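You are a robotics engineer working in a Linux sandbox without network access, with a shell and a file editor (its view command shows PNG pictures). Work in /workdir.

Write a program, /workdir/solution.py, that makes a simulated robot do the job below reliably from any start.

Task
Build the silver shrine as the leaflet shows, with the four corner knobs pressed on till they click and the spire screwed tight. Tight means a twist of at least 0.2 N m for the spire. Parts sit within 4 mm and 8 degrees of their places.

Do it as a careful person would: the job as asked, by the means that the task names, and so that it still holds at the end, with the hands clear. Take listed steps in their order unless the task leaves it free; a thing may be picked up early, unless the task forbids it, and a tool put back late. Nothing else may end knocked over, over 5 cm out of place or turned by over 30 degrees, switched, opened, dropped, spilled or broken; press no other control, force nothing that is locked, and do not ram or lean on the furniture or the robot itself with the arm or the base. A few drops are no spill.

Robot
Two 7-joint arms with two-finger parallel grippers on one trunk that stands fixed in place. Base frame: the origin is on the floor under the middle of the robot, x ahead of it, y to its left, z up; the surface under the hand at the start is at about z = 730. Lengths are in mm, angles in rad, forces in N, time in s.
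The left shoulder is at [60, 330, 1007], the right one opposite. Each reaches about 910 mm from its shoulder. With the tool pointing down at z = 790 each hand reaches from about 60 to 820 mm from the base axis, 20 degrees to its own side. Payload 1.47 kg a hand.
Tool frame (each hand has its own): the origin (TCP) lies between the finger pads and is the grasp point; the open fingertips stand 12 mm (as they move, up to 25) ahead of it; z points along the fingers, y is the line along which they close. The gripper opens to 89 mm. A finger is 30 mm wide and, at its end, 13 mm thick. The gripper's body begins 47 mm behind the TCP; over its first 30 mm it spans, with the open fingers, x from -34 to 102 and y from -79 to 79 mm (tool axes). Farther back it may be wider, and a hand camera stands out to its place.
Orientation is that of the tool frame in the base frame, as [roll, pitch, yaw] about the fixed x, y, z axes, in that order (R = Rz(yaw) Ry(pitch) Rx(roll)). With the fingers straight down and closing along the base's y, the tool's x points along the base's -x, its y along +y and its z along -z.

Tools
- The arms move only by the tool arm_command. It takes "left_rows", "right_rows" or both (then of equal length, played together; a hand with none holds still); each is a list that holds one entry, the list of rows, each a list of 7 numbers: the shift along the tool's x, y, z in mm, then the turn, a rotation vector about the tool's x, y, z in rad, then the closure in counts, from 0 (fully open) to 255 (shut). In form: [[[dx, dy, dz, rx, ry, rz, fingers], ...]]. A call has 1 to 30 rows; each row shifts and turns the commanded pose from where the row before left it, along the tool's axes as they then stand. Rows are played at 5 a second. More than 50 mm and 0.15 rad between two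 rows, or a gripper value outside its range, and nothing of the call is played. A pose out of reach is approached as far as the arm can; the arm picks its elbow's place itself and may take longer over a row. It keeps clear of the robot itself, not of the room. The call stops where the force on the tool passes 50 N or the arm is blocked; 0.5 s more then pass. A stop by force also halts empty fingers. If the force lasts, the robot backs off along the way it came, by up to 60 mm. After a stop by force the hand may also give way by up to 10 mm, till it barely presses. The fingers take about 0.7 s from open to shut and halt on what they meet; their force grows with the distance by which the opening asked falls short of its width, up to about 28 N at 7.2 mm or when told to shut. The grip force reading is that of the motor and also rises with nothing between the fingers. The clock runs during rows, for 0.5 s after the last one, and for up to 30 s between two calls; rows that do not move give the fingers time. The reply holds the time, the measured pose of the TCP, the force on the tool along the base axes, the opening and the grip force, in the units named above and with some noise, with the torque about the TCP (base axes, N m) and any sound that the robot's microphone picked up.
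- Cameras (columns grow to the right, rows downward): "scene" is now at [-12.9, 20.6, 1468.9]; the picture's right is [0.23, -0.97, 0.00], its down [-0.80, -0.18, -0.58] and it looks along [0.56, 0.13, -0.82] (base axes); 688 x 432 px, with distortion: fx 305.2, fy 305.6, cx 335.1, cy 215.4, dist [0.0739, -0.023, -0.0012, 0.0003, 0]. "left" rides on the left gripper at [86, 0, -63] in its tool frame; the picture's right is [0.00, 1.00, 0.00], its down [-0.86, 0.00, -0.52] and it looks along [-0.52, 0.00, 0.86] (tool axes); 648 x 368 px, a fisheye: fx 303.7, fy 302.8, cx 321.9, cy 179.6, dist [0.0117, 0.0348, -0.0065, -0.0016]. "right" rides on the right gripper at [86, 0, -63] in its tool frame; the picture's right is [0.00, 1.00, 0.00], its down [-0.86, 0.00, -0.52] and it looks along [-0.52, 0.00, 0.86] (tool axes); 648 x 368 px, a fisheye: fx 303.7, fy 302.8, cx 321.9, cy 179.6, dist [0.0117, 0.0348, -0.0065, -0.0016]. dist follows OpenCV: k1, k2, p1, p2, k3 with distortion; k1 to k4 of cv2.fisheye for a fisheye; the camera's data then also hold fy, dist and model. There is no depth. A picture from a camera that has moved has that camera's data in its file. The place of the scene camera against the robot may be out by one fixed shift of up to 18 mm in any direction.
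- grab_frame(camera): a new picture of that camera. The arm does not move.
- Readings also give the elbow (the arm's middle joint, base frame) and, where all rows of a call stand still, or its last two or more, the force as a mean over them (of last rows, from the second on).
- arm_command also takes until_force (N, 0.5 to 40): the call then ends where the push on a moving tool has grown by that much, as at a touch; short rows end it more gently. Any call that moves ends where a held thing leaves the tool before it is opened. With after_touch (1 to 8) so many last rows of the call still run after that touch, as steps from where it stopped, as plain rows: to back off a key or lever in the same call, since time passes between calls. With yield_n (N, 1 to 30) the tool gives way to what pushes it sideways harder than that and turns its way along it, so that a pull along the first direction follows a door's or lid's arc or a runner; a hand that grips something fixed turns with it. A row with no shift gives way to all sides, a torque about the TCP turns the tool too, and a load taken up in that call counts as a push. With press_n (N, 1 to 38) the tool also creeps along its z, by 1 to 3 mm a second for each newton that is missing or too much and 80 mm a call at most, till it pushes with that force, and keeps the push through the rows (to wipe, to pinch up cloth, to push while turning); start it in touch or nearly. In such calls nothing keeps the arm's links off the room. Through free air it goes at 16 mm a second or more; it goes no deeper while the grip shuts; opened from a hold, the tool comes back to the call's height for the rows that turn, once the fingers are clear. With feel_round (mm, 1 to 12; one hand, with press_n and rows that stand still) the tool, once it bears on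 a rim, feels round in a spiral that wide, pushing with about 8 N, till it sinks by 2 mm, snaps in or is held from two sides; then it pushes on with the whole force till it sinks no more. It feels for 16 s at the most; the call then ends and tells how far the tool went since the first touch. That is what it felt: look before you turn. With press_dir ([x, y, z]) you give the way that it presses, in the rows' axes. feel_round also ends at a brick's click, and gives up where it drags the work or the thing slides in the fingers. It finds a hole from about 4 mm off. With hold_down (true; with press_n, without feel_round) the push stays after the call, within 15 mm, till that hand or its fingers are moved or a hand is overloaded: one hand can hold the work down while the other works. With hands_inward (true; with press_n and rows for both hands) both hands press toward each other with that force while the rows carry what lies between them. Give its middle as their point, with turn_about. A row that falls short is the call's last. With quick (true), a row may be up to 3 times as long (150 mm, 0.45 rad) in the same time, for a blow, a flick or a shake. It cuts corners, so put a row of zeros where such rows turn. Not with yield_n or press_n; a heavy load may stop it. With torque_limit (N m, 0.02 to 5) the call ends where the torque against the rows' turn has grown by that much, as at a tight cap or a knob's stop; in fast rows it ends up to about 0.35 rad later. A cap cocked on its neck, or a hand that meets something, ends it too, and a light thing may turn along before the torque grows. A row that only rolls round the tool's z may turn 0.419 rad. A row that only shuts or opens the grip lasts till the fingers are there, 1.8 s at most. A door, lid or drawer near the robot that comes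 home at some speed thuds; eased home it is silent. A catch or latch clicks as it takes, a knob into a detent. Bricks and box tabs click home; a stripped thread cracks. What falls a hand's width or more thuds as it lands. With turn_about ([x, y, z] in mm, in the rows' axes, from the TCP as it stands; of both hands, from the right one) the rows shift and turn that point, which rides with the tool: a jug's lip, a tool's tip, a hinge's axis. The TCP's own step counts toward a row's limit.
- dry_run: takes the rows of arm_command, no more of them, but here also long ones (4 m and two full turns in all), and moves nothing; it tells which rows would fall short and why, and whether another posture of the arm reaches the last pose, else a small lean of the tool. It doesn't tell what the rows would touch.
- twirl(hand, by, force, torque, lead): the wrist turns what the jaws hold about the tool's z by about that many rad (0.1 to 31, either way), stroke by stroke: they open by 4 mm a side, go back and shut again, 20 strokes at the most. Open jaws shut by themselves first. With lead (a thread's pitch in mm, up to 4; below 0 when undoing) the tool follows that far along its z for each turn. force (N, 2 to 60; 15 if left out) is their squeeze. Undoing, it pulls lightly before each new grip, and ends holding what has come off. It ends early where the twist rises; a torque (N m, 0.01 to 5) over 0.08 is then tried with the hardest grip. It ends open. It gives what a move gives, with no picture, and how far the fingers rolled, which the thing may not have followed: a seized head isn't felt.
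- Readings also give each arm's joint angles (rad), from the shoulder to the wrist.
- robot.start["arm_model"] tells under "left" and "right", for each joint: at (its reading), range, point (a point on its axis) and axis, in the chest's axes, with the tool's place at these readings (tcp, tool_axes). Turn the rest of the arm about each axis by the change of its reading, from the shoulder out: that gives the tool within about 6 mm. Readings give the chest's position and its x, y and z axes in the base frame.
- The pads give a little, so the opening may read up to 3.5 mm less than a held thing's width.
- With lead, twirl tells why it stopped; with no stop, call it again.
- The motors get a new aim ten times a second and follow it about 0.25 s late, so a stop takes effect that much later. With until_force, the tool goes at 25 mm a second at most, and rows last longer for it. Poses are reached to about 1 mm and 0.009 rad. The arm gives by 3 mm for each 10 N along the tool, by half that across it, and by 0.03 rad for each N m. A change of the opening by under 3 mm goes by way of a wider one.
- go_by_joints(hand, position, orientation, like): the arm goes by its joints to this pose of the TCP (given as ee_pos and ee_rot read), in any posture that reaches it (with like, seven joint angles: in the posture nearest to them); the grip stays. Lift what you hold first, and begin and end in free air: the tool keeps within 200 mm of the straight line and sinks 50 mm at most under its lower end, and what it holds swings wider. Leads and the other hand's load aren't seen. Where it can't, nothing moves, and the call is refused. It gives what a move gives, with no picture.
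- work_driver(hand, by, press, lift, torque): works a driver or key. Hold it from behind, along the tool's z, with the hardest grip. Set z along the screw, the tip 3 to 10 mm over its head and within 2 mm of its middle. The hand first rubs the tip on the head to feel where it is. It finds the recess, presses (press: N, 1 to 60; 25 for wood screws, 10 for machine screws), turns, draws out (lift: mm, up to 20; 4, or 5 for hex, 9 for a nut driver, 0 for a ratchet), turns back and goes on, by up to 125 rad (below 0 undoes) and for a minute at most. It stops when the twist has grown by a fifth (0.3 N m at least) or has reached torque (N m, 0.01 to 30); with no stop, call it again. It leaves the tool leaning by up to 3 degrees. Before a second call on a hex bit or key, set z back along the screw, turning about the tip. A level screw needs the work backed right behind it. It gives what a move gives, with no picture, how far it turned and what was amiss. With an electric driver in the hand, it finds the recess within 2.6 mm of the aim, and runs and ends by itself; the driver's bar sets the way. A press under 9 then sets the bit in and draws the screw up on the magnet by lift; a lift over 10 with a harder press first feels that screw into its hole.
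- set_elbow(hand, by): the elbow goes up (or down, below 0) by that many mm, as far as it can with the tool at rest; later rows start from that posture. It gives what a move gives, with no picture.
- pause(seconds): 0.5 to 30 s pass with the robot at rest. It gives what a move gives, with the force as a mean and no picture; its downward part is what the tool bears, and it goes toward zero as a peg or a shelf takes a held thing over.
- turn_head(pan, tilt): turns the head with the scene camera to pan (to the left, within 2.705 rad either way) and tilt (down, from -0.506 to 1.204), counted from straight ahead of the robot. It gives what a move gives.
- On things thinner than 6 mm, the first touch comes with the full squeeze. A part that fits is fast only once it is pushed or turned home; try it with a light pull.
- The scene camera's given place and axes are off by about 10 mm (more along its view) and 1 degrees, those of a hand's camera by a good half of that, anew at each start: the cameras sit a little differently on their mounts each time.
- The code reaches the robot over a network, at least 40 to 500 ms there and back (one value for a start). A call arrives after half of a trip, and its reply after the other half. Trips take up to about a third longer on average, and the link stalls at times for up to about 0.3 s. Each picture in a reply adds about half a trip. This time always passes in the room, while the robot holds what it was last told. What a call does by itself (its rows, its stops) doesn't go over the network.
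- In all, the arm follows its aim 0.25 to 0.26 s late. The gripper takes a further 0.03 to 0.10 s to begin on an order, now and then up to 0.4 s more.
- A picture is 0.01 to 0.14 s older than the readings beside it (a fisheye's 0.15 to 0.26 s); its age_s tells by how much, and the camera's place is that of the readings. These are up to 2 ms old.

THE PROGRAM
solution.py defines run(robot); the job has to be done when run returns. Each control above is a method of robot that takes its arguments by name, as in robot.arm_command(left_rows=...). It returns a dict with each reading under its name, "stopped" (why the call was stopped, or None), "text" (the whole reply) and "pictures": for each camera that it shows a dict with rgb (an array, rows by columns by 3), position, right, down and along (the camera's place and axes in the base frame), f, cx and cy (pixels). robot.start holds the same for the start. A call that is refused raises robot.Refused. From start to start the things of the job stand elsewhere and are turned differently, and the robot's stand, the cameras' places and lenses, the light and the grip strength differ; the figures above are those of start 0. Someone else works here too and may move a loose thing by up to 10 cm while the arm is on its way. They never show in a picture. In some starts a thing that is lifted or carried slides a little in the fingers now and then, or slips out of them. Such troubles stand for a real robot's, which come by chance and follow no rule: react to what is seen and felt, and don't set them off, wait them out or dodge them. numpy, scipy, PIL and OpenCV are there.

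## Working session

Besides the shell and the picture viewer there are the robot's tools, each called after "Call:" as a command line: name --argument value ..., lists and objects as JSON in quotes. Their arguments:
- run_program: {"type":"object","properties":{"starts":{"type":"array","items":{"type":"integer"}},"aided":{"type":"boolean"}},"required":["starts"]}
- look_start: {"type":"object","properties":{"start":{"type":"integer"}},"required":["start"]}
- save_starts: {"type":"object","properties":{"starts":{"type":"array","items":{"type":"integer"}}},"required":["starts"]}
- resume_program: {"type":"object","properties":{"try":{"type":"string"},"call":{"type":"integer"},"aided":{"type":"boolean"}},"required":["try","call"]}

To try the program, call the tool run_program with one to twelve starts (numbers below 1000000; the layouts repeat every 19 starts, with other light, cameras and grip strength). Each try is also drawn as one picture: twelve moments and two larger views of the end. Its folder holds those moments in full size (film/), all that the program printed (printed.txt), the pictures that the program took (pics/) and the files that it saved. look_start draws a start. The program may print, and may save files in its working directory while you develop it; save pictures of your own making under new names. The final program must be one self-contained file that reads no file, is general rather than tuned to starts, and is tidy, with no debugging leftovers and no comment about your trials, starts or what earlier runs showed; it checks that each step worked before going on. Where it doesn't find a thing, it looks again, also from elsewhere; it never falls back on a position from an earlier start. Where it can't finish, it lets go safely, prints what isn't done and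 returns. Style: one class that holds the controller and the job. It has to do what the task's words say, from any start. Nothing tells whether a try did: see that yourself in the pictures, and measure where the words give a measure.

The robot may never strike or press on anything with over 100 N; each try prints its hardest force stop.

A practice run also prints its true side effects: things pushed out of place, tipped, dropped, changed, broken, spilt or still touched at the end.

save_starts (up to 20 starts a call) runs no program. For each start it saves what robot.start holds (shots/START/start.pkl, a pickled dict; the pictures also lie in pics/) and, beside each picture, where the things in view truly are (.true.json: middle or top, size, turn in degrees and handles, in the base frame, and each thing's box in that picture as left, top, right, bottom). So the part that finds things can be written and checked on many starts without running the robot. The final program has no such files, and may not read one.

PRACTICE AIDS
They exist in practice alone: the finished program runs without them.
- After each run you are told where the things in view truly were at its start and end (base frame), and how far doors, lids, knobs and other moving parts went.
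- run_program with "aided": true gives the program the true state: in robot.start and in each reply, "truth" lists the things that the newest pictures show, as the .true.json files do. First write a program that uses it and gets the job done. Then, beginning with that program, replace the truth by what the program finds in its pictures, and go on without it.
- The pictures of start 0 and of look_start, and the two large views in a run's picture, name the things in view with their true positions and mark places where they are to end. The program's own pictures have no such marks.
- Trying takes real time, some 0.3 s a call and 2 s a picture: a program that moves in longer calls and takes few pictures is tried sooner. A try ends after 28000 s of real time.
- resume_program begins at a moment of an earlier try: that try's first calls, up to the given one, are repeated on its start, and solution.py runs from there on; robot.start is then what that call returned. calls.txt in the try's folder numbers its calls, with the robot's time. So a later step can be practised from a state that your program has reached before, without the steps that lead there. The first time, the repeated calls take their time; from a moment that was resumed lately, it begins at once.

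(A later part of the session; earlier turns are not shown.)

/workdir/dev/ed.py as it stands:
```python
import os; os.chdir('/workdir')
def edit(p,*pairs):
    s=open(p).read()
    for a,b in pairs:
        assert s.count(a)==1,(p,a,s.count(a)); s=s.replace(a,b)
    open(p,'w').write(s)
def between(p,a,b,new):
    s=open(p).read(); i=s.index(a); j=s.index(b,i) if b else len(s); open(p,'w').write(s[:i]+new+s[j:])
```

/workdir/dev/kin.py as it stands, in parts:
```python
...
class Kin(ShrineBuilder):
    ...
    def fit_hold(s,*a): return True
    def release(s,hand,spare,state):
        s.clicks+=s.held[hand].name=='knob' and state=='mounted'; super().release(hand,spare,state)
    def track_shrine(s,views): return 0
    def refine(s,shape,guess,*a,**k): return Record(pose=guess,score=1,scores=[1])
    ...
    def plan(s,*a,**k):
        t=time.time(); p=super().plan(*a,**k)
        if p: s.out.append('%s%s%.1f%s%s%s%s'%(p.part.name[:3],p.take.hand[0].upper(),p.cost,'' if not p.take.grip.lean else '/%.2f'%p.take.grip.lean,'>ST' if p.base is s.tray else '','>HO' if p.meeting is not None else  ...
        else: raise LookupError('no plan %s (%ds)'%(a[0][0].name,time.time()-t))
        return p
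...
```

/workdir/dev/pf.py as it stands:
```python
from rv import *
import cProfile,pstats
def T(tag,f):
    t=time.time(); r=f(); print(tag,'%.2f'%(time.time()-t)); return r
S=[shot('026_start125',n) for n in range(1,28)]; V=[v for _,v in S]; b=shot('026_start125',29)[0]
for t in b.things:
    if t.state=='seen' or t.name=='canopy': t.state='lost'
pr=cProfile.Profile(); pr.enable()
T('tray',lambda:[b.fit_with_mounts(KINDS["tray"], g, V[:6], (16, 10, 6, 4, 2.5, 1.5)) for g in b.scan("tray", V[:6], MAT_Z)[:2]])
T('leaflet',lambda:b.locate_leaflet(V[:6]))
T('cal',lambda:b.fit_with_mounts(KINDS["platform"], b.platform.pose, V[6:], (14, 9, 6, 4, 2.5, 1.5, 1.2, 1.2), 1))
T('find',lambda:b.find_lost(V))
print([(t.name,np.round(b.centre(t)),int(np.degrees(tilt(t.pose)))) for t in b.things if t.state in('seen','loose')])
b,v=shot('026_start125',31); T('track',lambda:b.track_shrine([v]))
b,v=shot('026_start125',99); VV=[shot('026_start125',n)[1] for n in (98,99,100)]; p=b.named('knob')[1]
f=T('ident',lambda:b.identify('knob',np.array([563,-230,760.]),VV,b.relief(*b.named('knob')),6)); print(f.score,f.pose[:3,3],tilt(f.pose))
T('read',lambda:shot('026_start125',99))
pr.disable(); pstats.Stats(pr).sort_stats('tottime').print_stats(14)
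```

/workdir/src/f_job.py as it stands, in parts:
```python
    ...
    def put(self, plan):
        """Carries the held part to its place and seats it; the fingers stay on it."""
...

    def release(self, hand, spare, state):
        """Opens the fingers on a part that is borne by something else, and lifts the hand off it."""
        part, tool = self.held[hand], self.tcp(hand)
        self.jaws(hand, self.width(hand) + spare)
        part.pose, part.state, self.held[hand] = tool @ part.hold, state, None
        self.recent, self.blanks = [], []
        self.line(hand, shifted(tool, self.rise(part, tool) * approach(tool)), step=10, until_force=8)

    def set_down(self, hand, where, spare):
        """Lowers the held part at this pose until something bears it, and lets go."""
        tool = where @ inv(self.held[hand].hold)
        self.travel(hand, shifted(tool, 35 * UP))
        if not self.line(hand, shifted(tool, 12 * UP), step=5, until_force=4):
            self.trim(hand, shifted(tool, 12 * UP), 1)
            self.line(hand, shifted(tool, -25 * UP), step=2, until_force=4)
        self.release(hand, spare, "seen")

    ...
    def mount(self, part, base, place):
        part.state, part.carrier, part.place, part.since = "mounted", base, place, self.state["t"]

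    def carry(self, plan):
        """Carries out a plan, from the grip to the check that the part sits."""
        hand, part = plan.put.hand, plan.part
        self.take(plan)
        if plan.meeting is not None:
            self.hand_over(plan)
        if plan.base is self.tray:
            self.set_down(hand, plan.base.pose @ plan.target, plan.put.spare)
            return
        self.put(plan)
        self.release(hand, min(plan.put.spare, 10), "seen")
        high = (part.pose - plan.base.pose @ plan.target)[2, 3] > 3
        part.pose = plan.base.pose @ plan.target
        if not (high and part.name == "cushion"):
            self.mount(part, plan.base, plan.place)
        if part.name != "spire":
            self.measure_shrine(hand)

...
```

```bash
cd /workdir; export OMP_NUM_THREADS=1 OPENBLAS_NUM_THREADS=1; PYTHONPATH=dev python3 - <<'E'
from ed import *
edit('dev/kin.py',("""    def release(s,hand,spare,state):
        s.clicks+=s.held[hand].name=='knob' and state=='mounted'; super().release(hand,spare,state)
""","""    def mount(s,part,*a): s.clicks+=part.name=='knob'; super().mount(part,*a)
"""))
edit('src/f_job.py',
('''    def release(self, hand, spare, state):''','''    def release(self, hand, spare):'''),
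('part.pose, part.state, self.held[hand] = tool @ part.hold, state, None','part.pose, part.state, self.held[hand] = tool @ part.hold, "seen", None'),
('self.release(hand, spare, "seen")','self.release(hand, spare)'),
('self.release(hand, min(plan.put.spare, 10), "seen")','self.release(hand, min(plan.put.spare, 10))'))
E
sh dev/build.sh; cd dev; python3 kin.py 3 > /tmp/a.txt 2>&1 & (python3 pf.py; python3 kin.py 18) > /tmp/b.txt 2>&1; wait; cat /tmp/a.txt /tmp/b.txt | cut -c1-600
```

```text
1935 final.py
3 52s arcR0.4 seaL1.2 cusL2.8 vasL0.3 vasR1.1 raiR0.7 raiR0.8 pilL0.3 pilR0.4 pilR0.4 pilR0.2 canR0.5 knoL1.2(8s) knoR1.6 knoR1.8 knoR5.3/-0.40 gabR1.9 gabR1.9 domL0.9 spiR0.4 brace left o40 1.5 z[-0.  -0.8 -0.6] x[-0.   0.6 -0.8] q[ 0.3 -0.3 -0.   2.7  1.3  0.9  0.9]
tray 3.77
leaflet 1.72
cal 2.91
find 45.74
[('platform', array([418.,   7., 763.]), 0), ('canopy', array([438., 246., 789.]), 0), ('cushion', array([677., 261., 755.]), 0), ('dome', array([611., 370., 767.]), 0), ('spire', array([604., 146., 767.]), 0), ('knob', array([ 550., -287.,  760.]), 0), ('knob', array([ 562., -230.,  760.]), 0), ('knob', array([590., -55., 760.]), 0), ('knob', array([ 586., -103.,  760.]), 0)]
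track 0.91
ident 3.65
0.2829008726413299 [ 562.5  -229.69  745.5 ] 7.915448576803669e-06
read 0.07
         6756094 function calls (6756012 primitive calls) in 59.137 seconds

   Ordered by: internal time
   List reduced from 411 to 14 due to restriction <14>

   ncalls  tottime  percall  cumtime  percall filename:lineno(function)
     5256    5.978    0.001   14.254    0.003 /tmp/off5952/sol_off.py:452(outline)
   171169    5.918    0.000    5.918    0.000 {method 'reduce' of 'numpy.ufunc' objects}
    30108    5.330    0.000    5.330    0.000 {remap}
    34053    4.340    0.000    6.564    0.000 /tmp/off5952/sol_off.py:406(project)
       63    4.105    0.065   11.212    0.178 /tmp/off5952/sol_off.py:513(edge_maps)
    82397    3.725    0.000    3.790    0.000 /tmp/off5952/sol_off.py:68(apply)
     2747    2.806    0.001    9.120    0.003 /tmp/off5952/sol_off.py:484(find_edges)
      103    1.317    0.013   21.513    0.209 /tmp/off5952/sol_off.py:865(fit)
      169    1.155    0.007    1.155    0.007 {filter2D}
    56645    1.026    0.000    1.026    0.000 {method 'astype' of 'numpy.ndarray' objects}
    30108    1.021    0.000    7.286    0.000 /tmp/off5952/sol_off.py:417(sample)
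    10988    0.869    0.000    2.518    0.000 /tmp/off5952/sol_off.py:492(<genexpr>)
    10578    0.846    0.000    4.043    0.000 /tmp/off5952/sol_off.py:534(match)


18 105s arcR0.3 seaL1.3 cusL0.6 vasR0.2 vasL0.4 raiR0.5 raiR0.5 pilR0.3 pilR0.4 pilR0.4 pilR0.2 canL0.4 knoR1.7(12s) knoL3.6 knoR3.8/0.20 knoR1.4>ST(16s) knoR0.9 gabR1.8 gabR1.8 domL0.8 spiL1.3>ST(28s) spiL0.3 brace right o40 2.0 z[ 0.   0.9 -0.5] x[ 0.  -0.5 -0.9] q[ 0.3  0.  -0.   2.5  1.5  1.   0.8]
```

Call:
run_program --starts '[200,201,202,203,204,205,206,207,208,209,210,211]'

```text
start 200: the program ran to its end; ended at 1994 s after 1196 calls; force stops 0; side effects: none; picture: runs/040_start200/film.png
truly, at the start (base frame, mm): shrine platform middle [377.0, 91.0, 763.0], turned 174.0 degrees; pillar middle [572.0, -53.0, 820.0], turned -90.0 degrees; pillar middle [572.0, -108.0, 820.0], turned -90.0 degrees; pillar middle [572.0, -163.0, 820.0], turned -90.0 degrees; pillar middle [572.0, -218.0, 820.0], turned -90.0 degrees; railing middle [392.0, -83.0, 772.0], turned -90.0 degrees; railing middle [392.0, -193.0, 772.0], turned -90.0 degrees; red arch middle [582.0, 57.0, 802.0], turned -90.0 degrees; lotus seat middle [532.0, 317.0, 768.0], turned -90.0 degrees; velvet cushion middle [655.0, 368.0, 747.0], turned 70.0 degrees; little vase middle [530.0, 155.0, 769.0], turned -90.0 degrees; little vase middle [584.0, 155.0, 769.0], turned -90.0 degrees; canopy middle [392.0, 342.0, 788.0], turned -90.0 degrees; shrine dome middle [525.0, 242.0, 766.0], turned -97.0 degrees; gable middle [472.0, -83.0, 778.0], turned -90.0 degrees; gable middle [472.0, -193.0, 778.0], turned -90.0 degrees
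truly, at the end (base frame, mm): shrine platform middle [377.0, 92.0, 763.0], turned 174.0 degrees; pillar middle [445.0, 21.0, 836.0], turned -96.0 degrees; pillar middle [295.0, 38.0, 836.0], turned -96.0 degrees; pillar middle [308.0, 141.0, 836.0], turned -6.0 degrees; railing middle [302.0, 89.0, 788.0], turned -96.0 degrees; canopy middle [376.0, 82.0, 929.0], turned -7.0 degrees; shrine dome middle [376.0, 81.0, 943.0], turned -107.0 degrees; gable middle [383.0, 133.0, 911.0], turned -7.0 degrees; gable middle [370.0, 30.0, 911.0], turned 173.0 degrees; corner knob middle [445.0, 21.0, 913.0], turned -161.0 degrees; corner knob middle [295.0, 38.0, 913.0], turned 131.0 degrees; corner knob middle [308.0, 141.0, 913.0], turned -21.0 degrees; corner knob middle [457.0, 124.0, 913.0], turned 9.0 degrees; spire middle [376.0, 82.0, 985.0], turned -70.0 degrees; blue name plate middle [417.0, 605.0, 766.0], turned -90.0 degrees; red name plate middle [465.0, 605.0, 766.0], turned -90.0 degrees
Trouble: the railing did not come up
Trouble: the hand finds no way to the canopy

start 201: the program ran to its end; ended at 1827 s after 1065 calls; force stops 0; side effects: none; picture: runs/040_start201/film.png
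truly, at the start (base frame, mm): shrine platform middle [419.0, 7.0, 763.0], turned -114.0 degrees; pillar middle [617.0, -150.0, 820.0], turned -90.0 degrees; pillar middle [617.0, -205.0, 820.0], turned -90.0 degrees; pillar middle [617.0, -260.0, 820.0], turned -90.0 degrees; pillar middle [617.0, -315.0, 820.0], turned -90.0 degrees; railing middle [437.0, -179.0, 772.0], turned -90.0 degrees; railing middle [437.0, -289.0, 772.0], turned -90.0 degrees; red arch middle [628.0, -40.0, 802.0], turned -90.0 degrees; lotus seat middle [579.0, 220.0, 768.0], turned -90.0 degrees; velvet cushion middle [678.0, 260.0, 754.0], turned 166.0 degrees; little vase middle [576.0, 57.0, 769.0], turned -90.0 degrees; little vase middle [630.0, 57.0, 769.0], turned -90.0 degrees; canopy middle [439.0, 246.0, 788.0], turned -90.0 degrees; shrine dome middle [612.0, 369.0, 766.0], turned -15.0 degrees; gable middle [517.0, -180.0, 778.0], turned -90.0 degrees; gable middle [517.0, -290.0, 778.0], turned -90.0 degrees
truly, at the end (base frame, mm): shrine platform middle [420.0, 7.0, 763.0], turned -114.0 degrees; pillar middle [413.0, 92.0, 836.0], turned -113.0 degrees; pillar middle [352.0, -46.0, 836.0], turned -114.0 degrees; pillar middle [509.0, 50.0, 836.0], turned -114.0 degrees; pillar middle [448.0, -88.0, 836.0], turned -24.0 degrees; railing middle [461.0, 70.0, 788.0], turned -24.0 degrees; railing middle [400.0, -67.0, 788.0], turned -24.0 degrees; lotus seat middle [438.0, -2.0, 788.0], turned 97.0 degrees; little vase middle [377.0, -14.0, 791.0], turned -84.0 degrees; little vase middle [407.0, 52.0, 791.0], turned -143.0 degrees; canopy middle [430.0, 2.0, 929.0], turned -114.0 degrees; shrine dome middle [430.0, 1.0, 943.0], turned 31.0 degrees; gable middle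 [478.0, -20.0, 911.0], turned 66.0 degrees; gable middle [383.0, 23.0, 911.0], turned 66.0 degrees; corner knob middle [413.0, 92.0, 913.0], turned 86.0 degrees; corner knob middle [448.0, -88.0, 913.0], turned 122.0 degrees

start 202: the program ran to its end; ended at 1812 s after 1128 calls; force stops 0; side effects: none; picture: runs/040_start202/film.png
truly, at the start (base frame, mm): shrine platform middle [448.0, -13.0, 763.0], turned -91.0 degrees; pillar middle [616.0, -171.0, 820.0], turned -91.0 degrees; pillar middle [615.0, -226.0, 820.0], turned -91.0 degrees; pillar middle [615.0, -281.0, 820.0], turned -91.0 degrees; pillar middle [614.0, -336.0, 820.0], turned -91.0 degrees; railing middle [436.0, -198.0, 772.0], turned -91.0 degrees; railing middle [434.0, -308.0, 772.0], turned -91.0 degrees; red arch middle [628.0, -61.0, 802.0], turned -91.0 degrees; lotus seat middle [582.0, 200.0, 768.0], turned -91.0 degrees; velvet cushion middle [586.0, 110.0, 754.0], turned -91.0 degrees; little vase middle [577.0, 37.0, 769.0], turned -91.0 degrees; little vase middle [631.0, 36.0, 769.0], turned -91.0 degrees; canopy middle [399.0, 226.0, 788.0], turned -89.0 degrees; shrine dome middle [606.0, 321.0, 766.0], turned -15.0 degrees; gable middle [516.0, -199.0, 778.0], turned -91.0 degrees; gable middle [514.0, -309.0, 778.0], turned -91.0 degrees
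truly, at the end (base frame, mm): shrine platform middle [448.0, -13.0, 763.0], turned -91.0 degrees; pillar middle [407.0, -87.0, 836.0], turned 179.0 degrees; pillar middle [409.0, 63.0, 836.0], turned -1.0 degrees; lotus seat middle [467.0, -12.0, 788.0], turned 105.0 degrees; little vase middle [418.0, 24.0, 791.0], turned 15.0 degrees; little vase middle [417.0, -49.0, 791.0], turned 166.0 degrees; canopy middle [460.0, -12.0, 929.0], turned -91.0 degrees; shrine dome middle [460.0, -12.0, 943.0], turned -59.0 degrees; gable middle [408.0, -11.0, 911.0], turned 89.0 degrees; gable middle [512.0, -12.0, 911.0], turned 89.0 degrees; corner knob middle [513.0, 62.0, 913.0], turned -127.0 degrees; corner knob middle [409.0, 63.0, 913.0], turned 175.0 degrees; corner knob middle [407.0, -87.0, 913.0], turned 69.0 degrees; corner knob middle [511.0, -88.0, 913.0], turned -22.0 degrees; spire middle [460.0, -12.0, 985.0], turned -23.0 degrees; blue name plate middle [467.0, 505.0, 766.0], turned -90.0 degrees

start 203: the program ran to its end; ended at 1895 s after 1174 calls; force stops 0; side effects: none; picture: runs/040_start203/film.png
truly, at the start (base frame, mm): shrine platform middle [351.0, 52.0, 763.0], turned -90.0 degrees; pillar middle [522.0, -103.0, 820.0], turned -90.0 degrees; pillar middle [522.0, -158.0, 820.0], turned -90.0 degrees; pillar middle [522.0, -213.0, 820.0], turned -90.0 degrees; pillar middle [522.0, -268.0, 820.0], turned -90.0 degrees; railing middle [342.0, -133.0, 772.0], turned -90.0 degrees; railing middle [342.0, -243.0, 772.0], turned -90.0 degrees; red arch middle [532.0, 7.0, 802.0], turned -90.0 degrees; lotus seat middle [482.0, 267.0, 768.0], turned -90.0 degrees; velvet cushion middle [533.0, 399.0, 754.0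], turned 106.0 degrees; little vase middle [480.0, 104.0, 769.0], turned -90.0 degrees; little vase middle [534.0, 104.0, 769.0], turned -90.0 degrees; canopy middle [322.0, 319.0, 788.0], turned -84.0 degrees; shrine dome middle [602.0, 312.0, 760.0], turned 9.0 degrees; gable middle [422.0, -133.0, 778.0], turned -90.0 degrees; gable middle [422.0, -243.0, 778.0], turned -90.0 degrees
truly, at the end (base frame, mm): shrine platform middle [351.0, 52.0, 763.0], turned -90.0 degrees; pillar middle [310.0, -23.0, 836.0], turned -90.0 degrees; pillar middle [311.0, 128.0, 836.0], turned -90.0 degrees; lotus seat middle [370.0, 53.0, 788.0], turned 105.0 degrees; little vase middle [320.0, 88.0, 791.0], turned -1.0 degrees; little vase middle [320.0, 17.0, 791.0], turned -61.0 degrees; canopy middle [363.0, 52.0, 929.0], turned -90.0 degrees; shrine dome middle [363.0, 52.0, 943.0], turned -28.0 degrees; gable middle [311.0, 52.0, 911.0], turned 90.0 degrees; gable middle [415.0, 52.0, 911.0], turned 90.0 degrees; corner knob middle [310.0, -23.0, 913.0], turned -35.0 degrees; corner knob middle [414.0, -23.0, 913.0], turned 52.0 degrees; corner knob middle [311.0, 128.0, 913.0], turned -32.0 degrees; corner knob middle [415.0, 128.0, 913.0], turned 146.0 degrees; spire middle [363.0, 52.0, 985.0], turned -31.0 degrees; blue name plate middle [367.0, 555.0, 766.0], turned -90.0 degrees

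start 204: the program ran to its end; ended at 2183 s after 1364 calls; force stops 0; side effects: none; picture: runs/040_start204/film.png
truly, at the start (base frame, mm): shrine platform middle [451.0, 102.0, 763.0], turned -90.0 degrees; pillar middle [622.0, -53.0, 820.0], turned -90.0 degrees; pillar middle [622.0, -108.0, 820.0], turned -90.0 degrees; pillar middle [622.0, -163.0, 820.0], turned -90.0 degrees; pillar middle [622.0, -218.0, 820.0], turned -90.0 degrees; railing middle [442.0, -83.0, 772.0], turned -90.0 degrees; railing middle [442.0, -193.0, 772.0], turned -90.0 degrees; red arch middle [632.0, 57.0, 802.0], turned -90.0 degrees; lotus seat middle [582.0, 317.0, 768.0], turned -90.0 degrees; velvet cushion middle [664.0, 337.0, 754.0], turned -122.0 degrees; little vase middle [580.0, 154.0, 769.0], turned -90.0 degrees; little vase middle [634.0, 154.0, 769.0], turned -90.0 degrees; canopy middle [412.0, 315.0, 788.0], turned -161.0 degrees; shrine dome middle [535.0, 490.0, 759.0], turned -149.0 degrees; gable middle [522.0, -83.0, 778.0], turned -90.0 degrees; gable middle [522.0, -193.0, 778.0], turned -90.0 degrees
truly, at the end (base frame, mm): shrine platform middle [452.0, 102.0, 763.0], turned -90.0 degrees; pillar middle [412.0, 177.0, 836.0], turned -90.0 degrees; pillar middle [411.0, 27.0, 836.0], turned 0.0 degrees; railing middle [463.0, 177.0, 788.0], turned 0.0 degrees; lotus seat middle [471.0, 102.0, 788.0], turned 89.0 degrees; little vase middle [421.0, 66.0, 791.0], turned 149.0 degrees; little vase middle [421.0, 139.0, 791.0], turned -136.0 degrees; canopy middle [464.0, 102.0, 929.0], turned 89.0 degrees; shrine dome middle [464.0, 101.0, 943.0], turned -82.0 degrees; gable middle [411.0, 103.0, 911.0], turned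 -91.0 degrees; gable middle [516.0, 101.0, 911.0], turned -91.0 degrees; corner knob middle [411.0, 27.0, 913.0], turned -156.0 degrees; corner knob middle [516.0, 177.0, 913.0], turned 147.0 degrees; corner knob middle [412.0, 177.0, 913.0], turned -179.0 degrees; corner knob middle [515.0, 26.0, 913.0], turned -16.0 degrees; spire middle [464.0, 102.0, 985.0], turned -104.0 degrees
Trouble: the right hand was stopped on its way: stopped (right hand): the held thing left the tool; the commanded pose is now the measured one
Trouble: the dome is not seen between the fingers

start 205: the program ran to its end; ended at 2067 s after 1171 calls; force stops 0; side effects: none; picture: runs/040_start205/film.png
truly, at the start (base frame, mm): shrine platform middle [342.0, 112.0, 763.0], turned -90.0 degrees; pillar middle [514.0, -42.0, 820.0], turned -90.0 degrees; pillar middle [515.0, -97.0, 820.0], turned -90.0 degrees; pillar middle [515.0, -152.0, 820.0], turned -90.0 degrees; pillar middle [515.0, -207.0, 820.0], turned -90.0 degrees; railing middle [334.0, -73.0, 772.0], turned -90.0 degrees; railing middle [335.0, -183.0, 772.0], turned -90.0 degrees; red arch middle [524.0, 68.0, 802.0], turned -90.0 degrees; lotus seat middle [472.0, 327.0, 768.0], turned -90.0 degrees; velvet cushion middle [538.0, 231.0, 754.0], turned 63.0 degrees; little vase middle [471.0, 165.0, 769.0], turned -90.0 degrees; little vase middle [525.0, 165.0, 769.0], turned -90.0 degrees; canopy middle [304.0, 311.0, 788.0], turned -173.0 degrees; shrine dome middle [462.0, 422.0, 766.0], turned -90.0 degrees; gable middle [414.0, -73.0, 778.0], turned -90.0 degrees; gable middle [415.0, -183.0, 778.0], turned -90.0 degrees
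truly, at the end (base frame, mm): shrine platform middle [344.0, 112.0, 763.0], turned -90.0 degrees; pillar middle [303.0, 187.0, 836.0], turned 0.0 degrees; pillar middle [303.0, 36.0, 836.0], turned 0.0 degrees; railing middle [355.0, 187.0, 788.0], turned 0.0 degrees; lotus seat middle [363.0, 111.0, 788.0], turned 90.0 degrees; little vase middle [313.0, 148.0, 791.0], turned -1.0 degrees; little vase middle [313.0, 76.0, 791.0], turned 149.0 degrees; canopy middle [356.0, 111.0, 929.0], turned 90.0 degrees; shrine dome middle [356.0, 111.0, 943.0], turned -138.0 degrees; gable middle [408.0, 111.0, 911.0], turned -90.0 degrees; gable middle [304.0, 111.0, 911.0], turned -90.0 degrees; corner knob middle [303.0, 36.0, 913.0], turned -13.0 degrees; corner knob middle [407.0, 37.0, 913.0], turned 10.0 degrees; corner knob middle [304.0, 187.0, 913.0], turned 152.0 degrees; corner knob middle [407.0, 186.0, 913.0], turned 30.0 degrees; spire middle [356.0, 111.0, 985.0], turned 17.0 degrees
Trouble: the knob was not found
Trouble: the knob was not found

start 206: the program ran to its end; ended at 2097 s after 1199 calls; force stops 0; side effects: none; picture: runs/040_start206/film.png
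truly, at the start (base frame, mm): shrine platform middle [444.0, -14.0, 763.0], turned -89.0 degrees; pillar middle [667.0, -181.0, 820.0], turned -90.0 degrees; pillar middle [668.0, -236.0, 820.0], turned -90.0 degrees; pillar middle [668.0, -291.0, 820.0], turned -90.0 degrees; pillar middle [668.0, -346.0, 820.0], turned -90.0 degrees; railing middle [487.0, -212.0, 772.0], turned -90.0 degrees; railing middle [488.0, -322.0, 772.0], turned -90.0 degrees; red arch middle [677.0, -71.0, 802.0], turned -90.0 degrees; lotus seat middle [625.0, 189.0, 768.0], turned -90.0 degrees; velvet cushion middle [596.0, -66.0, 754.0], turned -16.0 degrees; little vase middle [624.0, 26.0, 769.0], turned -90.0 degrees; little vase middle [678.0, 26.0, 769.0], turned -90.0 degrees; canopy middle [466.0, 248.0, 788.0], turned 2.0 degrees; shrine dome middle [673.0, 285.0, 766.0], turned 177.0 degrees; gable middle [567.0, -212.0, 778.0], turned -90.0 degrees; gable middle [568.0, -322.0, 778.0], turned -90.0 degrees
truly, at the end (base frame, mm): shrine platform middle [445.0, -14.0, 763.0], turned -89.0 degrees; pillar middle [404.0, 60.0, 836.0], turned 1.0 degrees; pillar middle [405.0, -89.0, 836.0], turned -89.0 degrees; lotus seat middle [465.0, -14.0, 788.0], turned 108.0 degrees; little vase middle [413.0, 21.0, 791.0], turned -31.0 degrees; little vase middle [415.0, -50.0, 791.0], turned 166.0 degrees; canopy middle [457.0, -14.0, 929.0], turned -89.0 degrees; shrine dome middle [458.0, -14.0, 943.0], turned 143.0 degrees; gable middle [405.0, -15.0, 911.0], turned -89.0 degrees; gable middle [510.0, -13.0, 911.0], turned -90.0 degrees; corner knob middle [405.0, -90.0, 913.0], turned 13.0 degrees; corner knob middle [404.0, 60.0, 913.0], turned 79.0 degrees; corner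 knob middle [508.0, 62.0, 913.0], turned 85.0 degrees; corner knob middle [509.0, -88.0, 913.0], turned 72.0 degrees; spire middle [457.0, -14.0, 985.0], turned 13.0 degrees; blue name plate middle [517.0, 455.0, 766.0], turned -90.0 degrees

start 207: the program ran to its end; ended at 1863 s after 1093 calls; force stops 0; side effects: none; picture: runs/040_start207/film.png
truly, at the start (base frame, mm): shrine platform middle [464.0, 121.0, 763.0], turned -92.0 degrees; pillar middle [672.0, -87.0, 820.0], turned -89.0 degrees; pillar middle [673.0, -142.0, 820.0], turned -89.0 degrees; pillar middle [674.0, -197.0, 820.0], turned -89.0 degrees; pillar middle [675.0, -252.0, 820.0], turned -89.0 degrees; railing middle [492.0, -121.0, 772.0], turned -89.0 degrees; railing middle [495.0, -231.0, 772.0], turned -89.0 degrees; red arch middle [679.0, 23.0, 802.0], turned -89.0 degrees; lotus seat middle [623.0, 282.0, 768.0], turned -89.0 degrees; velvet cushion middle [724.0, 386.0, 754.0], turned 57.0 degrees; little vase middle [625.0, 120.0, 769.0], turned -89.0 degrees; little vase middle [678.0, 121.0, 769.0], turned -89.0 degrees; canopy middle [449.0, 323.0, 788.0], turned -11.0 degrees; shrine dome middle [644.0, 367.0, 766.0], turned 117.0 degrees; gable middle [572.0, -119.0, 778.0], turned -89.0 degrees; gable middle [575.0, -229.0, 778.0], turned -89.0 degrees
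truly, at the end (base frame, mm): shrine platform middle [466.0, 121.0, 763.0], turned -92.0 degrees; pillar middle [422.0, 47.0, 836.0], turned -1.0 degrees; pillar middle [427.0, 197.0, 836.0], turned -92.0 degrees; railing middle [479.0, 196.0, 788.0], turned -2.0 degrees; lotus seat middle [485.0, 120.0, 788.0], turned 132.0 degrees; little vase middle [434.0, 86.0, 791.0], turned 147.0 degrees; little vase middle [435.0, 157.0, 791.0], turned -137.0 degrees; canopy middle [477.0, 120.0, 929.0], turned 88.0 degrees; shrine dome middle [477.0, 120.0, 943.0], turned 58.0 degrees; gable middle [528.0, 118.0, 911.0], turned -92.0 degrees; gable middle [425.0, 122.0, 911.0], turned -92.0 degrees; corner knob middle [526.0, 43.0, 913.0], turned -9.0 degrees; corner knob middle [422.0, 47.0, 913.0], turned -152.0 degrees; corner knob middle [531.0, 194.0, 913.0], turned 14.0 degrees; corner knob middle [427.0, 197.0, 913.0], turned 112.0 degrees; spire middle [477.0, 120.0, 985.0], turned -175.0 degrees

start 208: the program ran to its end; ended at 1864 s after 1124 calls; force stops 0; side effects: none; picture: runs/040_start208/film.png
truly, at the start (base frame, mm): shrine platform middle [473.0, 23.0, 763.0], turned -164.0 degrees; pillar middle [672.0, -153.0, 820.0], turned -90.0 degrees; pillar middle [672.0, -208.0, 820.0], turned -90.0 degrees; pillar middle [672.0, -263.0, 820.0], turned -90.0 degrees; pillar middle [672.0, -318.0, 820.0], turned -90.0 degrees; railing middle [492.0, -183.0, 772.0], turned -90.0 degrees; railing middle [492.0, -293.0, 772.0], turned -90.0 degrees; red arch middle [682.0, -43.0, 802.0], turned -90.0 degrees; lotus seat middle [632.0, 217.0, 768.0], turned -90.0 degrees; velvet cushion middle [706.0, 112.0, 754.0], turned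 153.0 degrees; little vase middle [630.0, 55.0, 769.0], turned -90.0 degrees; little vase middle [684.0, 55.0, 769.0], turned -90.0 degrees; canopy middle [452.0, 298.0, 788.0], turned 105.0 degrees; shrine dome middle [618.0, 353.0, 766.0], turned 170.0 degrees; gable middle [572.0, -183.0, 778.0], turned -90.0 degrees; gable middle [572.0, -293.0, 778.0], turned -90.0 degrees
truly, at the end (base frame, mm): shrine platform middle [474.0, 23.0, 763.0], turned -164.0 degrees; pillar middle [419.0, -58.0, 836.0], turned -164.0 degrees; pillar middle [391.0, 43.0, 836.0], turned -74.0 degrees; railing middle [404.0, -8.0, 788.0], turned -74.0 degrees; red arch middle [491.0, -37.0, 818.0], turned -164.0 degrees; canopy middle [477.0, 13.0, 929.0], turned -164.0 degrees; shrine dome middle [477.0, 13.0, 943.0], turned -169.0 degrees; gable middle [491.0, -37.0, 911.0], turned -164.0 degrees; gable middle [463.0, 63.0, 911.0], turned -164.0 degrees; corner knob middle [419.0, -58.0, 913.0], turned -119.0 degrees; corner knob middle [535.0, 83.0, 913.0], turned -110.0 degrees; corner knob middle [563.0, -17.0, 913.0], turned 62.0 degrees; corner knob middle [391.0, 43.0, 913.0], turned -124.0 degrees; spire middle [477.0, 13.0, 985.0], turned 34.0 degrees; blue name plate middle [517.0, 505.0, 766.0], turned -90.0 degrees; red name plate middle [565.0, 505.0, 766.0], turned -90.0 degrees

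start 209: the program ran to its end; ended at 2283 s after 1140 calls; force stops 0; side effects: none; picture: runs/040_start209/film.png
truly, at the start (base frame, mm): shrine platform middle [427.0, 142.0, 763.0], turned 178.0 degrees; pillar middle [618.0, -9.0, 820.0], turned -89.0 degrees; pillar middle [619.0, -64.0, 820.0], turned -89.0 degrees; pillar middle [619.0, -119.0, 820.0], turned -89.0 degrees; pillar middle [620.0, -174.0, 820.0], turned -89.0 degrees; railing middle [438.0, -41.0, 772.0], turned -89.0 degrees; railing middle [440.0, -151.0, 772.0], turned -89.0 degrees; red arch middle [627.0, 101.0, 802.0], turned -89.0 degrees; lotus seat middle [573.0, 360.0, 768.0], turned -89.0 degrees; velvet cushion middle [645.0, 271.0, 754.0], turned -69.0 degrees; little vase middle [573.0, 198.0, 769.0], turned -89.0 degrees; little vase middle [627.0, 199.0, 769.0], turned -89.0 degrees; canopy middle [414.0, 387.0, 788.0], turned 128.0 degrees; shrine dome middle [639.0, 511.0, 766.0], turned -144.0 degrees; gable middle [518.0, -40.0, 778.0], turned -89.0 degrees; gable middle [520.0, -150.0, 778.0], turned -89.0 degrees
truly, at the end (base frame, mm): shrine platform middle [429.0, 142.0, 763.0], turned 178.0 degrees; pillar middle [355.0, 186.0, 836.0], turned -91.0 degrees; pillar middle [352.0, 82.0, 836.0], turned -2.0 degrees; railing middle [353.0, 133.0, 788.0], turned -91.0 degrees; little vase middle [393.0, 174.0, 791.0], turned -107.0 degrees; canopy middle [429.0, 131.0, 929.0], turned 178.0 degrees; shrine dome middle [429.0, 131.0, 943.0], turned -121.0 degrees; gable middle [431.0, 183.0, 911.0], turned -2.0 degrees; gable middle [427.0, 79.0, 911.0], turned 178.0 degrees; corner knob middle [355.0, 186.0, 913.0], turned 142.0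 degrees; corner knob middle [352.0, 82.0, 913.0], turned 138.0 degrees; corner knob middle [505.0, 181.0, 913.0], turned -30.0 degrees; corner knob middle [502.0, 77.0, 913.0], turned 162.0 degrees; spire middle [429.0, 131.0, 985.0], turned 116.0 degrees; blue name plate middle [467.0, 655.0, 766.0], turned -90.0 degrees; red name plate middle [515.0, 655.0, 766.0], turned -90.0 degrees

start 210: the program ran to its end; ended at 2140 s after 1111 calls; force stops 0; side effects: none; picture: runs/040_start210/film.png
truly, at the start (base frame, mm): shrine platform middle [416.0, 166.0, 763.0], turned -102.0 degrees; pillar middle [623.0, -2.0, 820.0], turned -90.0 degrees; pillar middle [623.0, -57.0, 820.0], turned -90.0 degrees; pillar middle [623.0, -112.0, 820.0], turned -90.0 degrees; pillar middle [623.0, -167.0, 820.0], turned -90.0 degrees; railing middle [443.0, -32.0, 772.0], turned -90.0 degrees; railing middle [443.0, -142.0, 772.0], turned -90.0 degrees; red arch middle [633.0, 108.0, 802.0], turned -90.0 degrees; lotus seat middle [584.0, 368.0, 768.0], turned -90.0 degrees; velvet cushion middle [588.0, 278.0, 754.0], turned -90.0 degrees; little vase middle [581.0, 206.0, 769.0], turned -90.0 degrees; little vase middle [635.0, 206.0, 769.0], turned -90.0 degrees; canopy middle [418.0, 439.0, 788.0], turned -117.0 degrees; shrine dome middle [675.0, 484.0, 766.0], turned -128.0 degrees; gable middle [523.0, -32.0, 778.0], turned -90.0 degrees; gable middle [523.0, -142.0, 778.0], turned -90.0 degrees
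truly, at the end (base frame, mm): shrine platform middle [416.0, 166.0, 763.0], turned -102.0 degrees; pillar middle [392.0, 248.0, 836.0], turned -103.0 degrees; pillar middle [493.0, 226.0, 836.0], turned -12.0 degrees; pillar middle [462.0, 79.0, 836.0], turned -12.0 degrees; pillar middle [360.0, 102.0, 836.0], turned -102.0 degrees; railing middle [410.0, 91.0, 788.0], turned -12.0 degrees; railing middle [442.0, 237.0, 788.0], turned -12.0 degrees; lotus seat middle [434.0, 162.0, 788.0], turned 93.0 degrees; little vase middle [378.0, 138.0, 791.0], turned -29.0 degrees; little vase middle [393.0, 208.0, 791.0], turned -148.0 degrees; canopy middle [426.0, 164.0, 929.0], turned 78.0 degrees; shrine dome middle [426.0, 164.0, 943.0], turned -170.0 degrees; gable middle [477.0, 153.0, 911.0], turned -102.0 degrees; gable middle [375.0, 175.0, 911.0], turned -102.0 degrees; corner knob middle [493.0, 226.0, 913.0], turned 113.0 degrees; corner knob middle [462.0, 79.0, 913.0], turned -155.0 degrees

start 211: the program ran to its end; ended at 1787 s after 1073 calls; force stops 0; side effects: none; picture: runs/040_start211/film.png
truly, at the start (base frame, mm): shrine platform middle [325.0, 58.0, 763.0], turned -123.0 degrees; pillar middle [522.0, -103.0, 820.0], turned -90.0 degrees; pillar middle [522.0, -158.0, 820.0], turned -90.0 degrees; pillar middle [522.0, -213.0, 820.0], turned -90.0 degrees; pillar middle [522.0, -268.0, 820.0], turned -90.0 degrees; railing middle [342.0, -133.0, 772.0], turned -90.0 degrees; railing middle [342.0, -243.0, 772.0], turned -90.0 degrees; red arch middle [532.0, 7.0, 802.0], turned -90.0 degrees; lotus seat middle [482.0, 267.0, 768.0], turned -90.0 degrees; velvet cushion middle [575.0, 380.0, 754.0], turned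 45.0 degrees; little vase middle [480.0, 105.0, 769.0], turned -90.0 degrees; little vase middle [534.0, 105.0, 769.0], turned -90.0 degrees; canopy middle [323.0, 327.0, 788.0], turned 164.0 degrees; shrine dome middle [555.0, 301.0, 766.0], turned -100.0 degrees; gable middle [422.0, -133.0, 778.0], turned -90.0 degrees; gable middle [422.0, -243.0, 778.0], turned -90.0 degrees
truly, at the end (base frame, mm): shrine platform middle [325.0, 58.0, 763.0], turned -124.0 degrees; pillar middle [249.0, 19.0, 836.0], turned -33.0 degrees; pillar middle [332.0, 144.0, 836.0], turned -33.0 degrees; pillar middle [337.0, -39.0, 836.0], turned -123.0 degrees; pillar middle [419.0, 86.0, 836.0], turned -30.0 degrees; railing middle [292.0, -10.0, 788.0], turned -34.0 degrees; little vase middle [319.0, 106.0, 791.0], turned -35.0 degrees; little vase middle [280.0, 45.0, 791.0], turned 27.0 degrees; canopy middle [334.0, 53.0, 929.0], turned -123.0 degrees; shrine dome middle [334.0, 52.0, 943.0], turned -152.0 degrees; gable middle [291.0, 81.0, 911.0], turned -123.0 degrees; gable middle [377.0, 24.0, 911.0], turned -123.0 degrees; corner knob middle [337.0, -39.0, 913.0], turned -53.0 degrees; corner knob middle [332.0, 144.0, 913.0], turned 20.0 degrees; corner knob middle [249.0, 19.0, 913.0], turned -56.0 degrees; corner knob middle [419.0, 86.0, 913.0], turned 100.0 degrees
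```

```bash
cd /workdir; for d in runs/040*; do echo "$(basename $d) $(grep -c TROUBLE $d/log.txt) $(tail -1 $d/log.txt | cut -c1-120) | $(grep 'fingers rolled' $d/log.txt | sed -E 's/.*fingers rolled: ([-0-9.]+); strokes: ([0-9]+)(.*)/\1\3/' | sed -E 's/; stopped: the twist at the wrist rose to the torque asked for/ TQ/; s/6.999/7/' | cut -c1-30 | tr '\n' ' ')"; done
```

```text
040_start200 2 1196 1994s END clicks 4 left [] cpu 230 real 3456 | 7 7 7 7 7 2.827 TQ 
040_start201 0 1065 1826s END clicks 4 left [] cpu 194 real 3512 | 7 7 7 7 7 5.585; stopped: the grip shut  1.047; stopped: the grip shut  3.316; stopped: the grip shut  0.035 TQ 
040_start202 0 1128 1812s END clicks 4 left [] cpu 207 real 3359 | 7 7 7 7 7 2.758 TQ 
040_start203 0 1174 1895s END clicks 4 left [] cpu 214 real 3404 | 7 7 7 7 7 2.845 TQ 
040_start204 2 1364 2183s END clicks 4 left [] cpu 252 real 3603 | 7 7 7 7 7 2.775 TQ 
040_start205 2 1171 2067s END clicks 4 left [] cpu 251 real 3457 | 7 7 7 6.632; stopped: it has come of 7 3.211 TQ 
040_start206 0 1199 2097s END clicks 4 left [] cpu 202 real 3489 | 7 7 7 7 7 2.758 TQ 
040_start207 0 1093 1862s END clicks 4 left [] cpu 208 real 3583 | 7 7 7 7 7 4.154; stopped: the grip shut  1.71; stopped: the grip shut o 0.384 TQ 
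040_start208 0 1124 1864s END clicks 4 left [] cpu 230 real 3316 | 7 7 7 7 7 2.775 TQ 
040_start209 0 1140 2283s END clicks 4 left [] cpu 208 real 3546 | 7 7 7 7 7 2.775 TQ 
040_start210 0 1111 2140s END clicks 4 left [] cpu 219 real 3621 | 7 7 7 7 7 2.775 TQ 
040_start211 0 1073 1787s END clicks 4 left [] cpu 197 real 3191 | 7 7 7 7 7 2.583 TQ 
```

```bash
cd /workdir; python3 dev/lg.py 040 14 | cut -c1-170 | grep -v "examine\|(.*PLAN" | head -120; python3 - <<'E'
import cv2
im=cv2.imread('runs/040_start201/film.png'); print(im.shape)
E
```

```text
== 040_start200
  192 310s PLAN cushion left cost 2.7 lean 0.20 spare 18 [651 369 738] t21 -> [0. 8.] 
  228 358s   sink True [-0.4 -1.4  2.7] calls 7 w 44.4 held 
  375 569s TROUBLE the railing did not come up
  376 570s STOP arm_command stopped in row 1 (left hand): the held thing left the tool; the commanded pose is now the measured one
  395 603s changed p60 2 []
  656 983s   hold p90 True 1 0.24 [ 0.6 -0.7  6.4] [0.1 0.3 2.4] 
  728 1132s   inspect p106 False 0.27 [0.38 0.45 0.01] moved [0. 0. 0.] t0 
  743 1159s found p110 knob [ 314 -379  730] t0;
  836 1304s PLAN knob left cost 3.3 lean 0.00 spare 8 [ 366 -291  730] t0 -> [75. 52.] 
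  876 1367s PLAN knob right cost 11.8 lean -1.57 spare 18 [ 403 -280  740] t98 -> [-75.  52.] 
  908 1416s   glance p132 False 0.07 [ 0.8  0.9 -0. ] yaw 0.1
  917 1430s REFUSED go_by_joints it found no way there; nothing moved
  1196 1994s END clicks 4 left [] cpu 230 real 3456
== 040_start201
  145 260s   inspect p34 True 0.13 [0.11 0.14] moved [ 0.5 -0.6  0. ] t0 
  379 591s   sink True [ 0.3 -0.1  3.8] calls 7 w 4.1 held 
  421 651s   sink True [0.9 0.8 2.2] calls 7 w 18.7 held 
  584 872s   hold p82 True 1 0.20 [0. 0. 0.] [0. 0. 0.] 
  723 1101s   sink True [ 0.8 -0.3  2.2] calls 6 w 17.9 held 
  981 1477s DUTY spire tight clicks 4
  981 1477s   brace left 40 cost 1.5 [458.1  70.7 924.6] [-0.21 -0.79 -0.58] [0.15 0.56 -0.81]
  1035 1735s STOP twirl the grip shut on nothing
  1035 1735s twirl ]; fingers rolled: 5.585; strokes: 5; stopped: the grip shut on nothing
  1042 1761s STOP twirl the grip shut on nothing
  1042 1761s twirl ]; fingers rolled: 1.047; strokes: 1; stopped: the grip shut on nothing
  1049 1790s STOP twirl the grip shut on nothing
  1049 1790s twirl ]; fingers rolled: 3.316; strokes: 2; stopped: the grip shut on nothing
  1056 1808s STOP twirl the twist at the wrist rose to the torque asked for
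  1065 1826s END clicks 4 left [] cpu 194 real 3512
== 040_start202
  585 852s   hold p82 True 1 0.20 [0. 0. 0.] [0. 0. 0.] 
  702 1049s   inspect p103 False 0.01 [0.01 0.01 0.01] moved [0. 0. 0.] t0 
  715 1067s found p107 knob [ 469 -291  745] t0;
  727 1089s PLAN knob right cost 4.2 lean -0.20 spare 18 [591 -73 745] t0 -> [-75.  52.] 
  767 1148s PLAN knob right cost 5.4 lean 0.00 spare 8 [ 471 -253  745] t0 -> [ 75. -52.] 
  969 1423s   glance p140 True 0.27 [ 2.   0.1 -0.1] yaw 0.7
  1027 1509s   glance p148 True 0.29 [ 1.6 -0.  -0.1] yaw 0.5
  1036 1521s DUTY spire tight clicks 4
  1036 1521s   brace right 40 cost 1.5 [458.5 -87.6 924.2] [0.00 0.81 -0.58] [0.00 -0.58 -0.81]
  1044 1531s   glance p149 False 0.31 [ 2.1  0.8 -0.1] yaw 0.0
  1056 1544s DUTY spire tight clicks 4
  1056 1544s   brace right 40 cost 1.5 [458.1 -87.  924.2] [0.00 0.81 -0.58] [0.00 -0.58 -0.81]
  1065 1560s   glance p152 True 0.31 [ 1.7  0.4 -0.1] yaw 0.1
  1119 1792s STOP twirl the twist at the wrist rose to the torque asked for
  1128 1812s END clicks 4 left [] cpu 207 real 3359
== 040_start203
  585 830s   hold p82 True 1 0.31 [0. 0. 0.] [0. 0. 0.] 
  665 972s   inspect p98 False 0.01 [0.01 0.02 0.01] moved [0. 0. 0.] t0 
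  680 997s found p102 knob [ 249 -226  745] t0;
  779 1154s PLAN knob right cost 4.1 lean -0.20 spare 18 [241 111 745] t0 -> [-75. -52.] 
  824 1215s PLAN knob left cost 4.5 lean -0.20 spare 8 [294 -92 745] t0 -> [-75.  52.] 
  962 1408s PLAN dome left cost 2.8 lean 0.20 spare 18 [590 312 744] t33 -> [0. 0.] 
  1020 1499s PLAN spire left cost 2.3 lean -0.20 spare 18 [476 -53 745] t0 -> STATION 
  1103 1626s DUTY spire tight clicks 4
  1103 1626s   brace left 40 cost 1.5 [361.8 127.1 923.9] [-0.00 -0.81 -0.58] [-0.00 0.58 -0.81]
  1165 1878s STOP twirl the twist at the wrist rose to the torque asked for
  1165 1878s twirl ; fingers rolled: 2.845; strokes: 4; stopped: the twist at the wrist rose to the torque asked for
  1174 1895s END clicks 4 left [] cpu 214 real 3404
== 040_start204
  377 569s   sink False [ 0.1  0.9 14. ] calls 8 w 4.0 held 
  386 589s HEARD thud clicks 0
  386 589s STOP go_by_joints stopped (right hand): the held thing left the tool; the commanded pose is now the measured one
  386 589s TROUBLE the right hand was stopped on its way: stopped (right hand): the held thing left the tool; the commanded pose is now the measured one
  404 614s changed p60 2 [[589.0, -341.0, 752.0], [472.0, -209.0, 752.0], [523.0, -197.0, 794.0]]
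  416 629s PLAN railing right cost 1.0 lean 3.14 spare 18 [ 590 -370  759] t179 -> [-75.   0.] HANDOVER
  436 671s   handover 
  454 705s   handed 3.7
  589 884s   sink True [1.7 0.3 2.5] calls 7 w 18.8 held 
  677 1008s   hold p90 True 1 0.27 [ 0.2  2.8 -5.4] [-2.4 -0.1  0. ] 
  685 1018s   sink True [-1.1  1.7  4.6] calls 8 w 48.7 held 
  876 1326s PLAN knob left cost 9.2 lean -0.40 spare 18 [561 196 745] t0 -> STATION 
  976 1467s DUTY knobs clicked clicks 3
  1364 2183s END clicks 4 left [] cpu 252 real 3603
== 040_start205
  93 149s found p27 canopy [304 312 746] t0; cushion [538 231 745] t0; dome [462 423 745] t0; spire MISSING; knob [532 422 752] t3; knob [ 275 -133  744] t14; knob [ 387 
  573 893s   hold p81 True 1 0.26 [0. 0. 0.] [0. 0. 0.] 
  762 1213s PLAN knob left cost 2.5 lean -2.50 spare 18 [528 422 772] t152 -> STATION 
  774 1255s   inspect p112 False 0.17 [0.15 0.18 0.18] moved [ 0.8 -0.2 -1. ] t158 
  774 1255s PLAN knob left cost 2.6 lean 2.50 spare 18 [529 422 771] t158 -> STATION 
  785 1286s   inspect p115 False 0.12 [0.09 0.25 0.05] moved [0. 0. 0.] t158 
  798 1305s found p119 spire [529 422 745] t0; knob [470 329 763] t38;
  808 1328s TROUBLE the knob was not found
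  821 1351s found p126 knob MISSING;
  847 1391s found p132 knob [ 326 -171  770] t91;
  857 1418s TROUBLE the knob was not found
  1171 2067s END clicks 4 left [] cpu 251 real 3457
== 040_start206
  146 263s   inspect p34 True 0.14 [0.12 0.16] moved [ 3.4 -0.2 -0. ] t0 
  170 299s   sink False [-1.5 -0.7  9.9] calls 8 w 55.7 held 
  193 342s   hold p39 True 4 0.26 [-3.4  0.1  1.2] [-0.  -1.8 -0.7] 
  630 1022s   hold p88 True 1 0.24 [ 0.7  0.4 -3.1] [-0.8  0.9  1.3] 
  638 1034s   sink True [ 0.4 -1.   3.1] calls 8 w 48.0 held 
  934 1503s   sink False [-0.1  0.8  5.5] calls 6 w 4.0 held 
  957 1544s   hold p132 True 4 0.37 [0.9 0.  6.1] [-0.   0.1 -0.1] 
  975 1572s   sink True [0.3 0.8 2.2] calls 7 w 4.0 held 
  1051 1691s PLAN spire right cost 1.4 lean 0.00 spare 18 [470 139 745] t0 -> STATION 
  1121 1812s   glance p156 True 0.27 [ 1.8 -0.4 -0.1] yaw -0.5
  1130 1824s DUTY spire tight clicks 4
  1130 1824s   brace right 40 cost 1.5 [458.5 -89.2 924.3] [0.00 0.81 -0.58] [0.00 -0.58 -0.81]
  1190 2077s STOP twirl the twist at the wrist rose to the torque asked for
  1190 2077s twirl ]; fingers rolled: 2.758; strokes: 4; stopped: the twist at the wrist rose to the torque asked for
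  1199 2097s END clicks 4 left [] cpu 202 real 3489
== 040_start207
  243 381s   glance p46 True 0.27 [-0.2  1.8 -0. ] yaw -0.0
  491 721s PLAN pillar right cost 1.8 lean 0.20 spare 18 [ 676 -252  765] t0 -> [-75.  52.] 
  565 826s   hold p81 True 1 0.25 [-1.3  0.8  0.3] [-0.4 -0.  -0.4] 
  754 1137s   track p109 True 0.38 [0.38] [0.1 1.7] yaw -0.1 
  942 1417s PLAN spire left cost 0.6 lean 0.00 spare 18 [609  34 745] t0 -> STATION 
  1017 1532s DUTY spire tight clicks 4
  1017 1532s   brace left 40 cost 1.5 [477.9 194.5 924.1] [-0.00 -0.81 -0.58] [-0.00 0.58 -0.81]
  1073 1792s STOP twirl the grip shut on nothing
  1073 1792s twirl ; fingers rolled: 4.154; strokes: 4; stopped: the grip shut on nothing
  1080 1825s STOP twirl the grip shut on nothing
  1080 1825s twirl ; fingers rolled: 1.71; strokes: 3; stopped: the grip shut on nothing
  1084 1843s STOP twirl the twist at the wrist rose to the torque asked for
  1084 1843s twirl ; fingers rolled: 0.384; strokes: 2; stopped: the twist at the wrist rose to the torque asked for
  1093 1862s END clicks 4 left [] cpu 208 real 3583
== 040_start208
  98 142s found p28 canopy [452 298 745] t0; cushion [706 112 745] t0; dome [618 354 745] t0; spire MISSING; knob [ 525 -230  747] t15; knob [ 437 -340  745] t0; knob [ 3
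(1000, 1280, 3)
```

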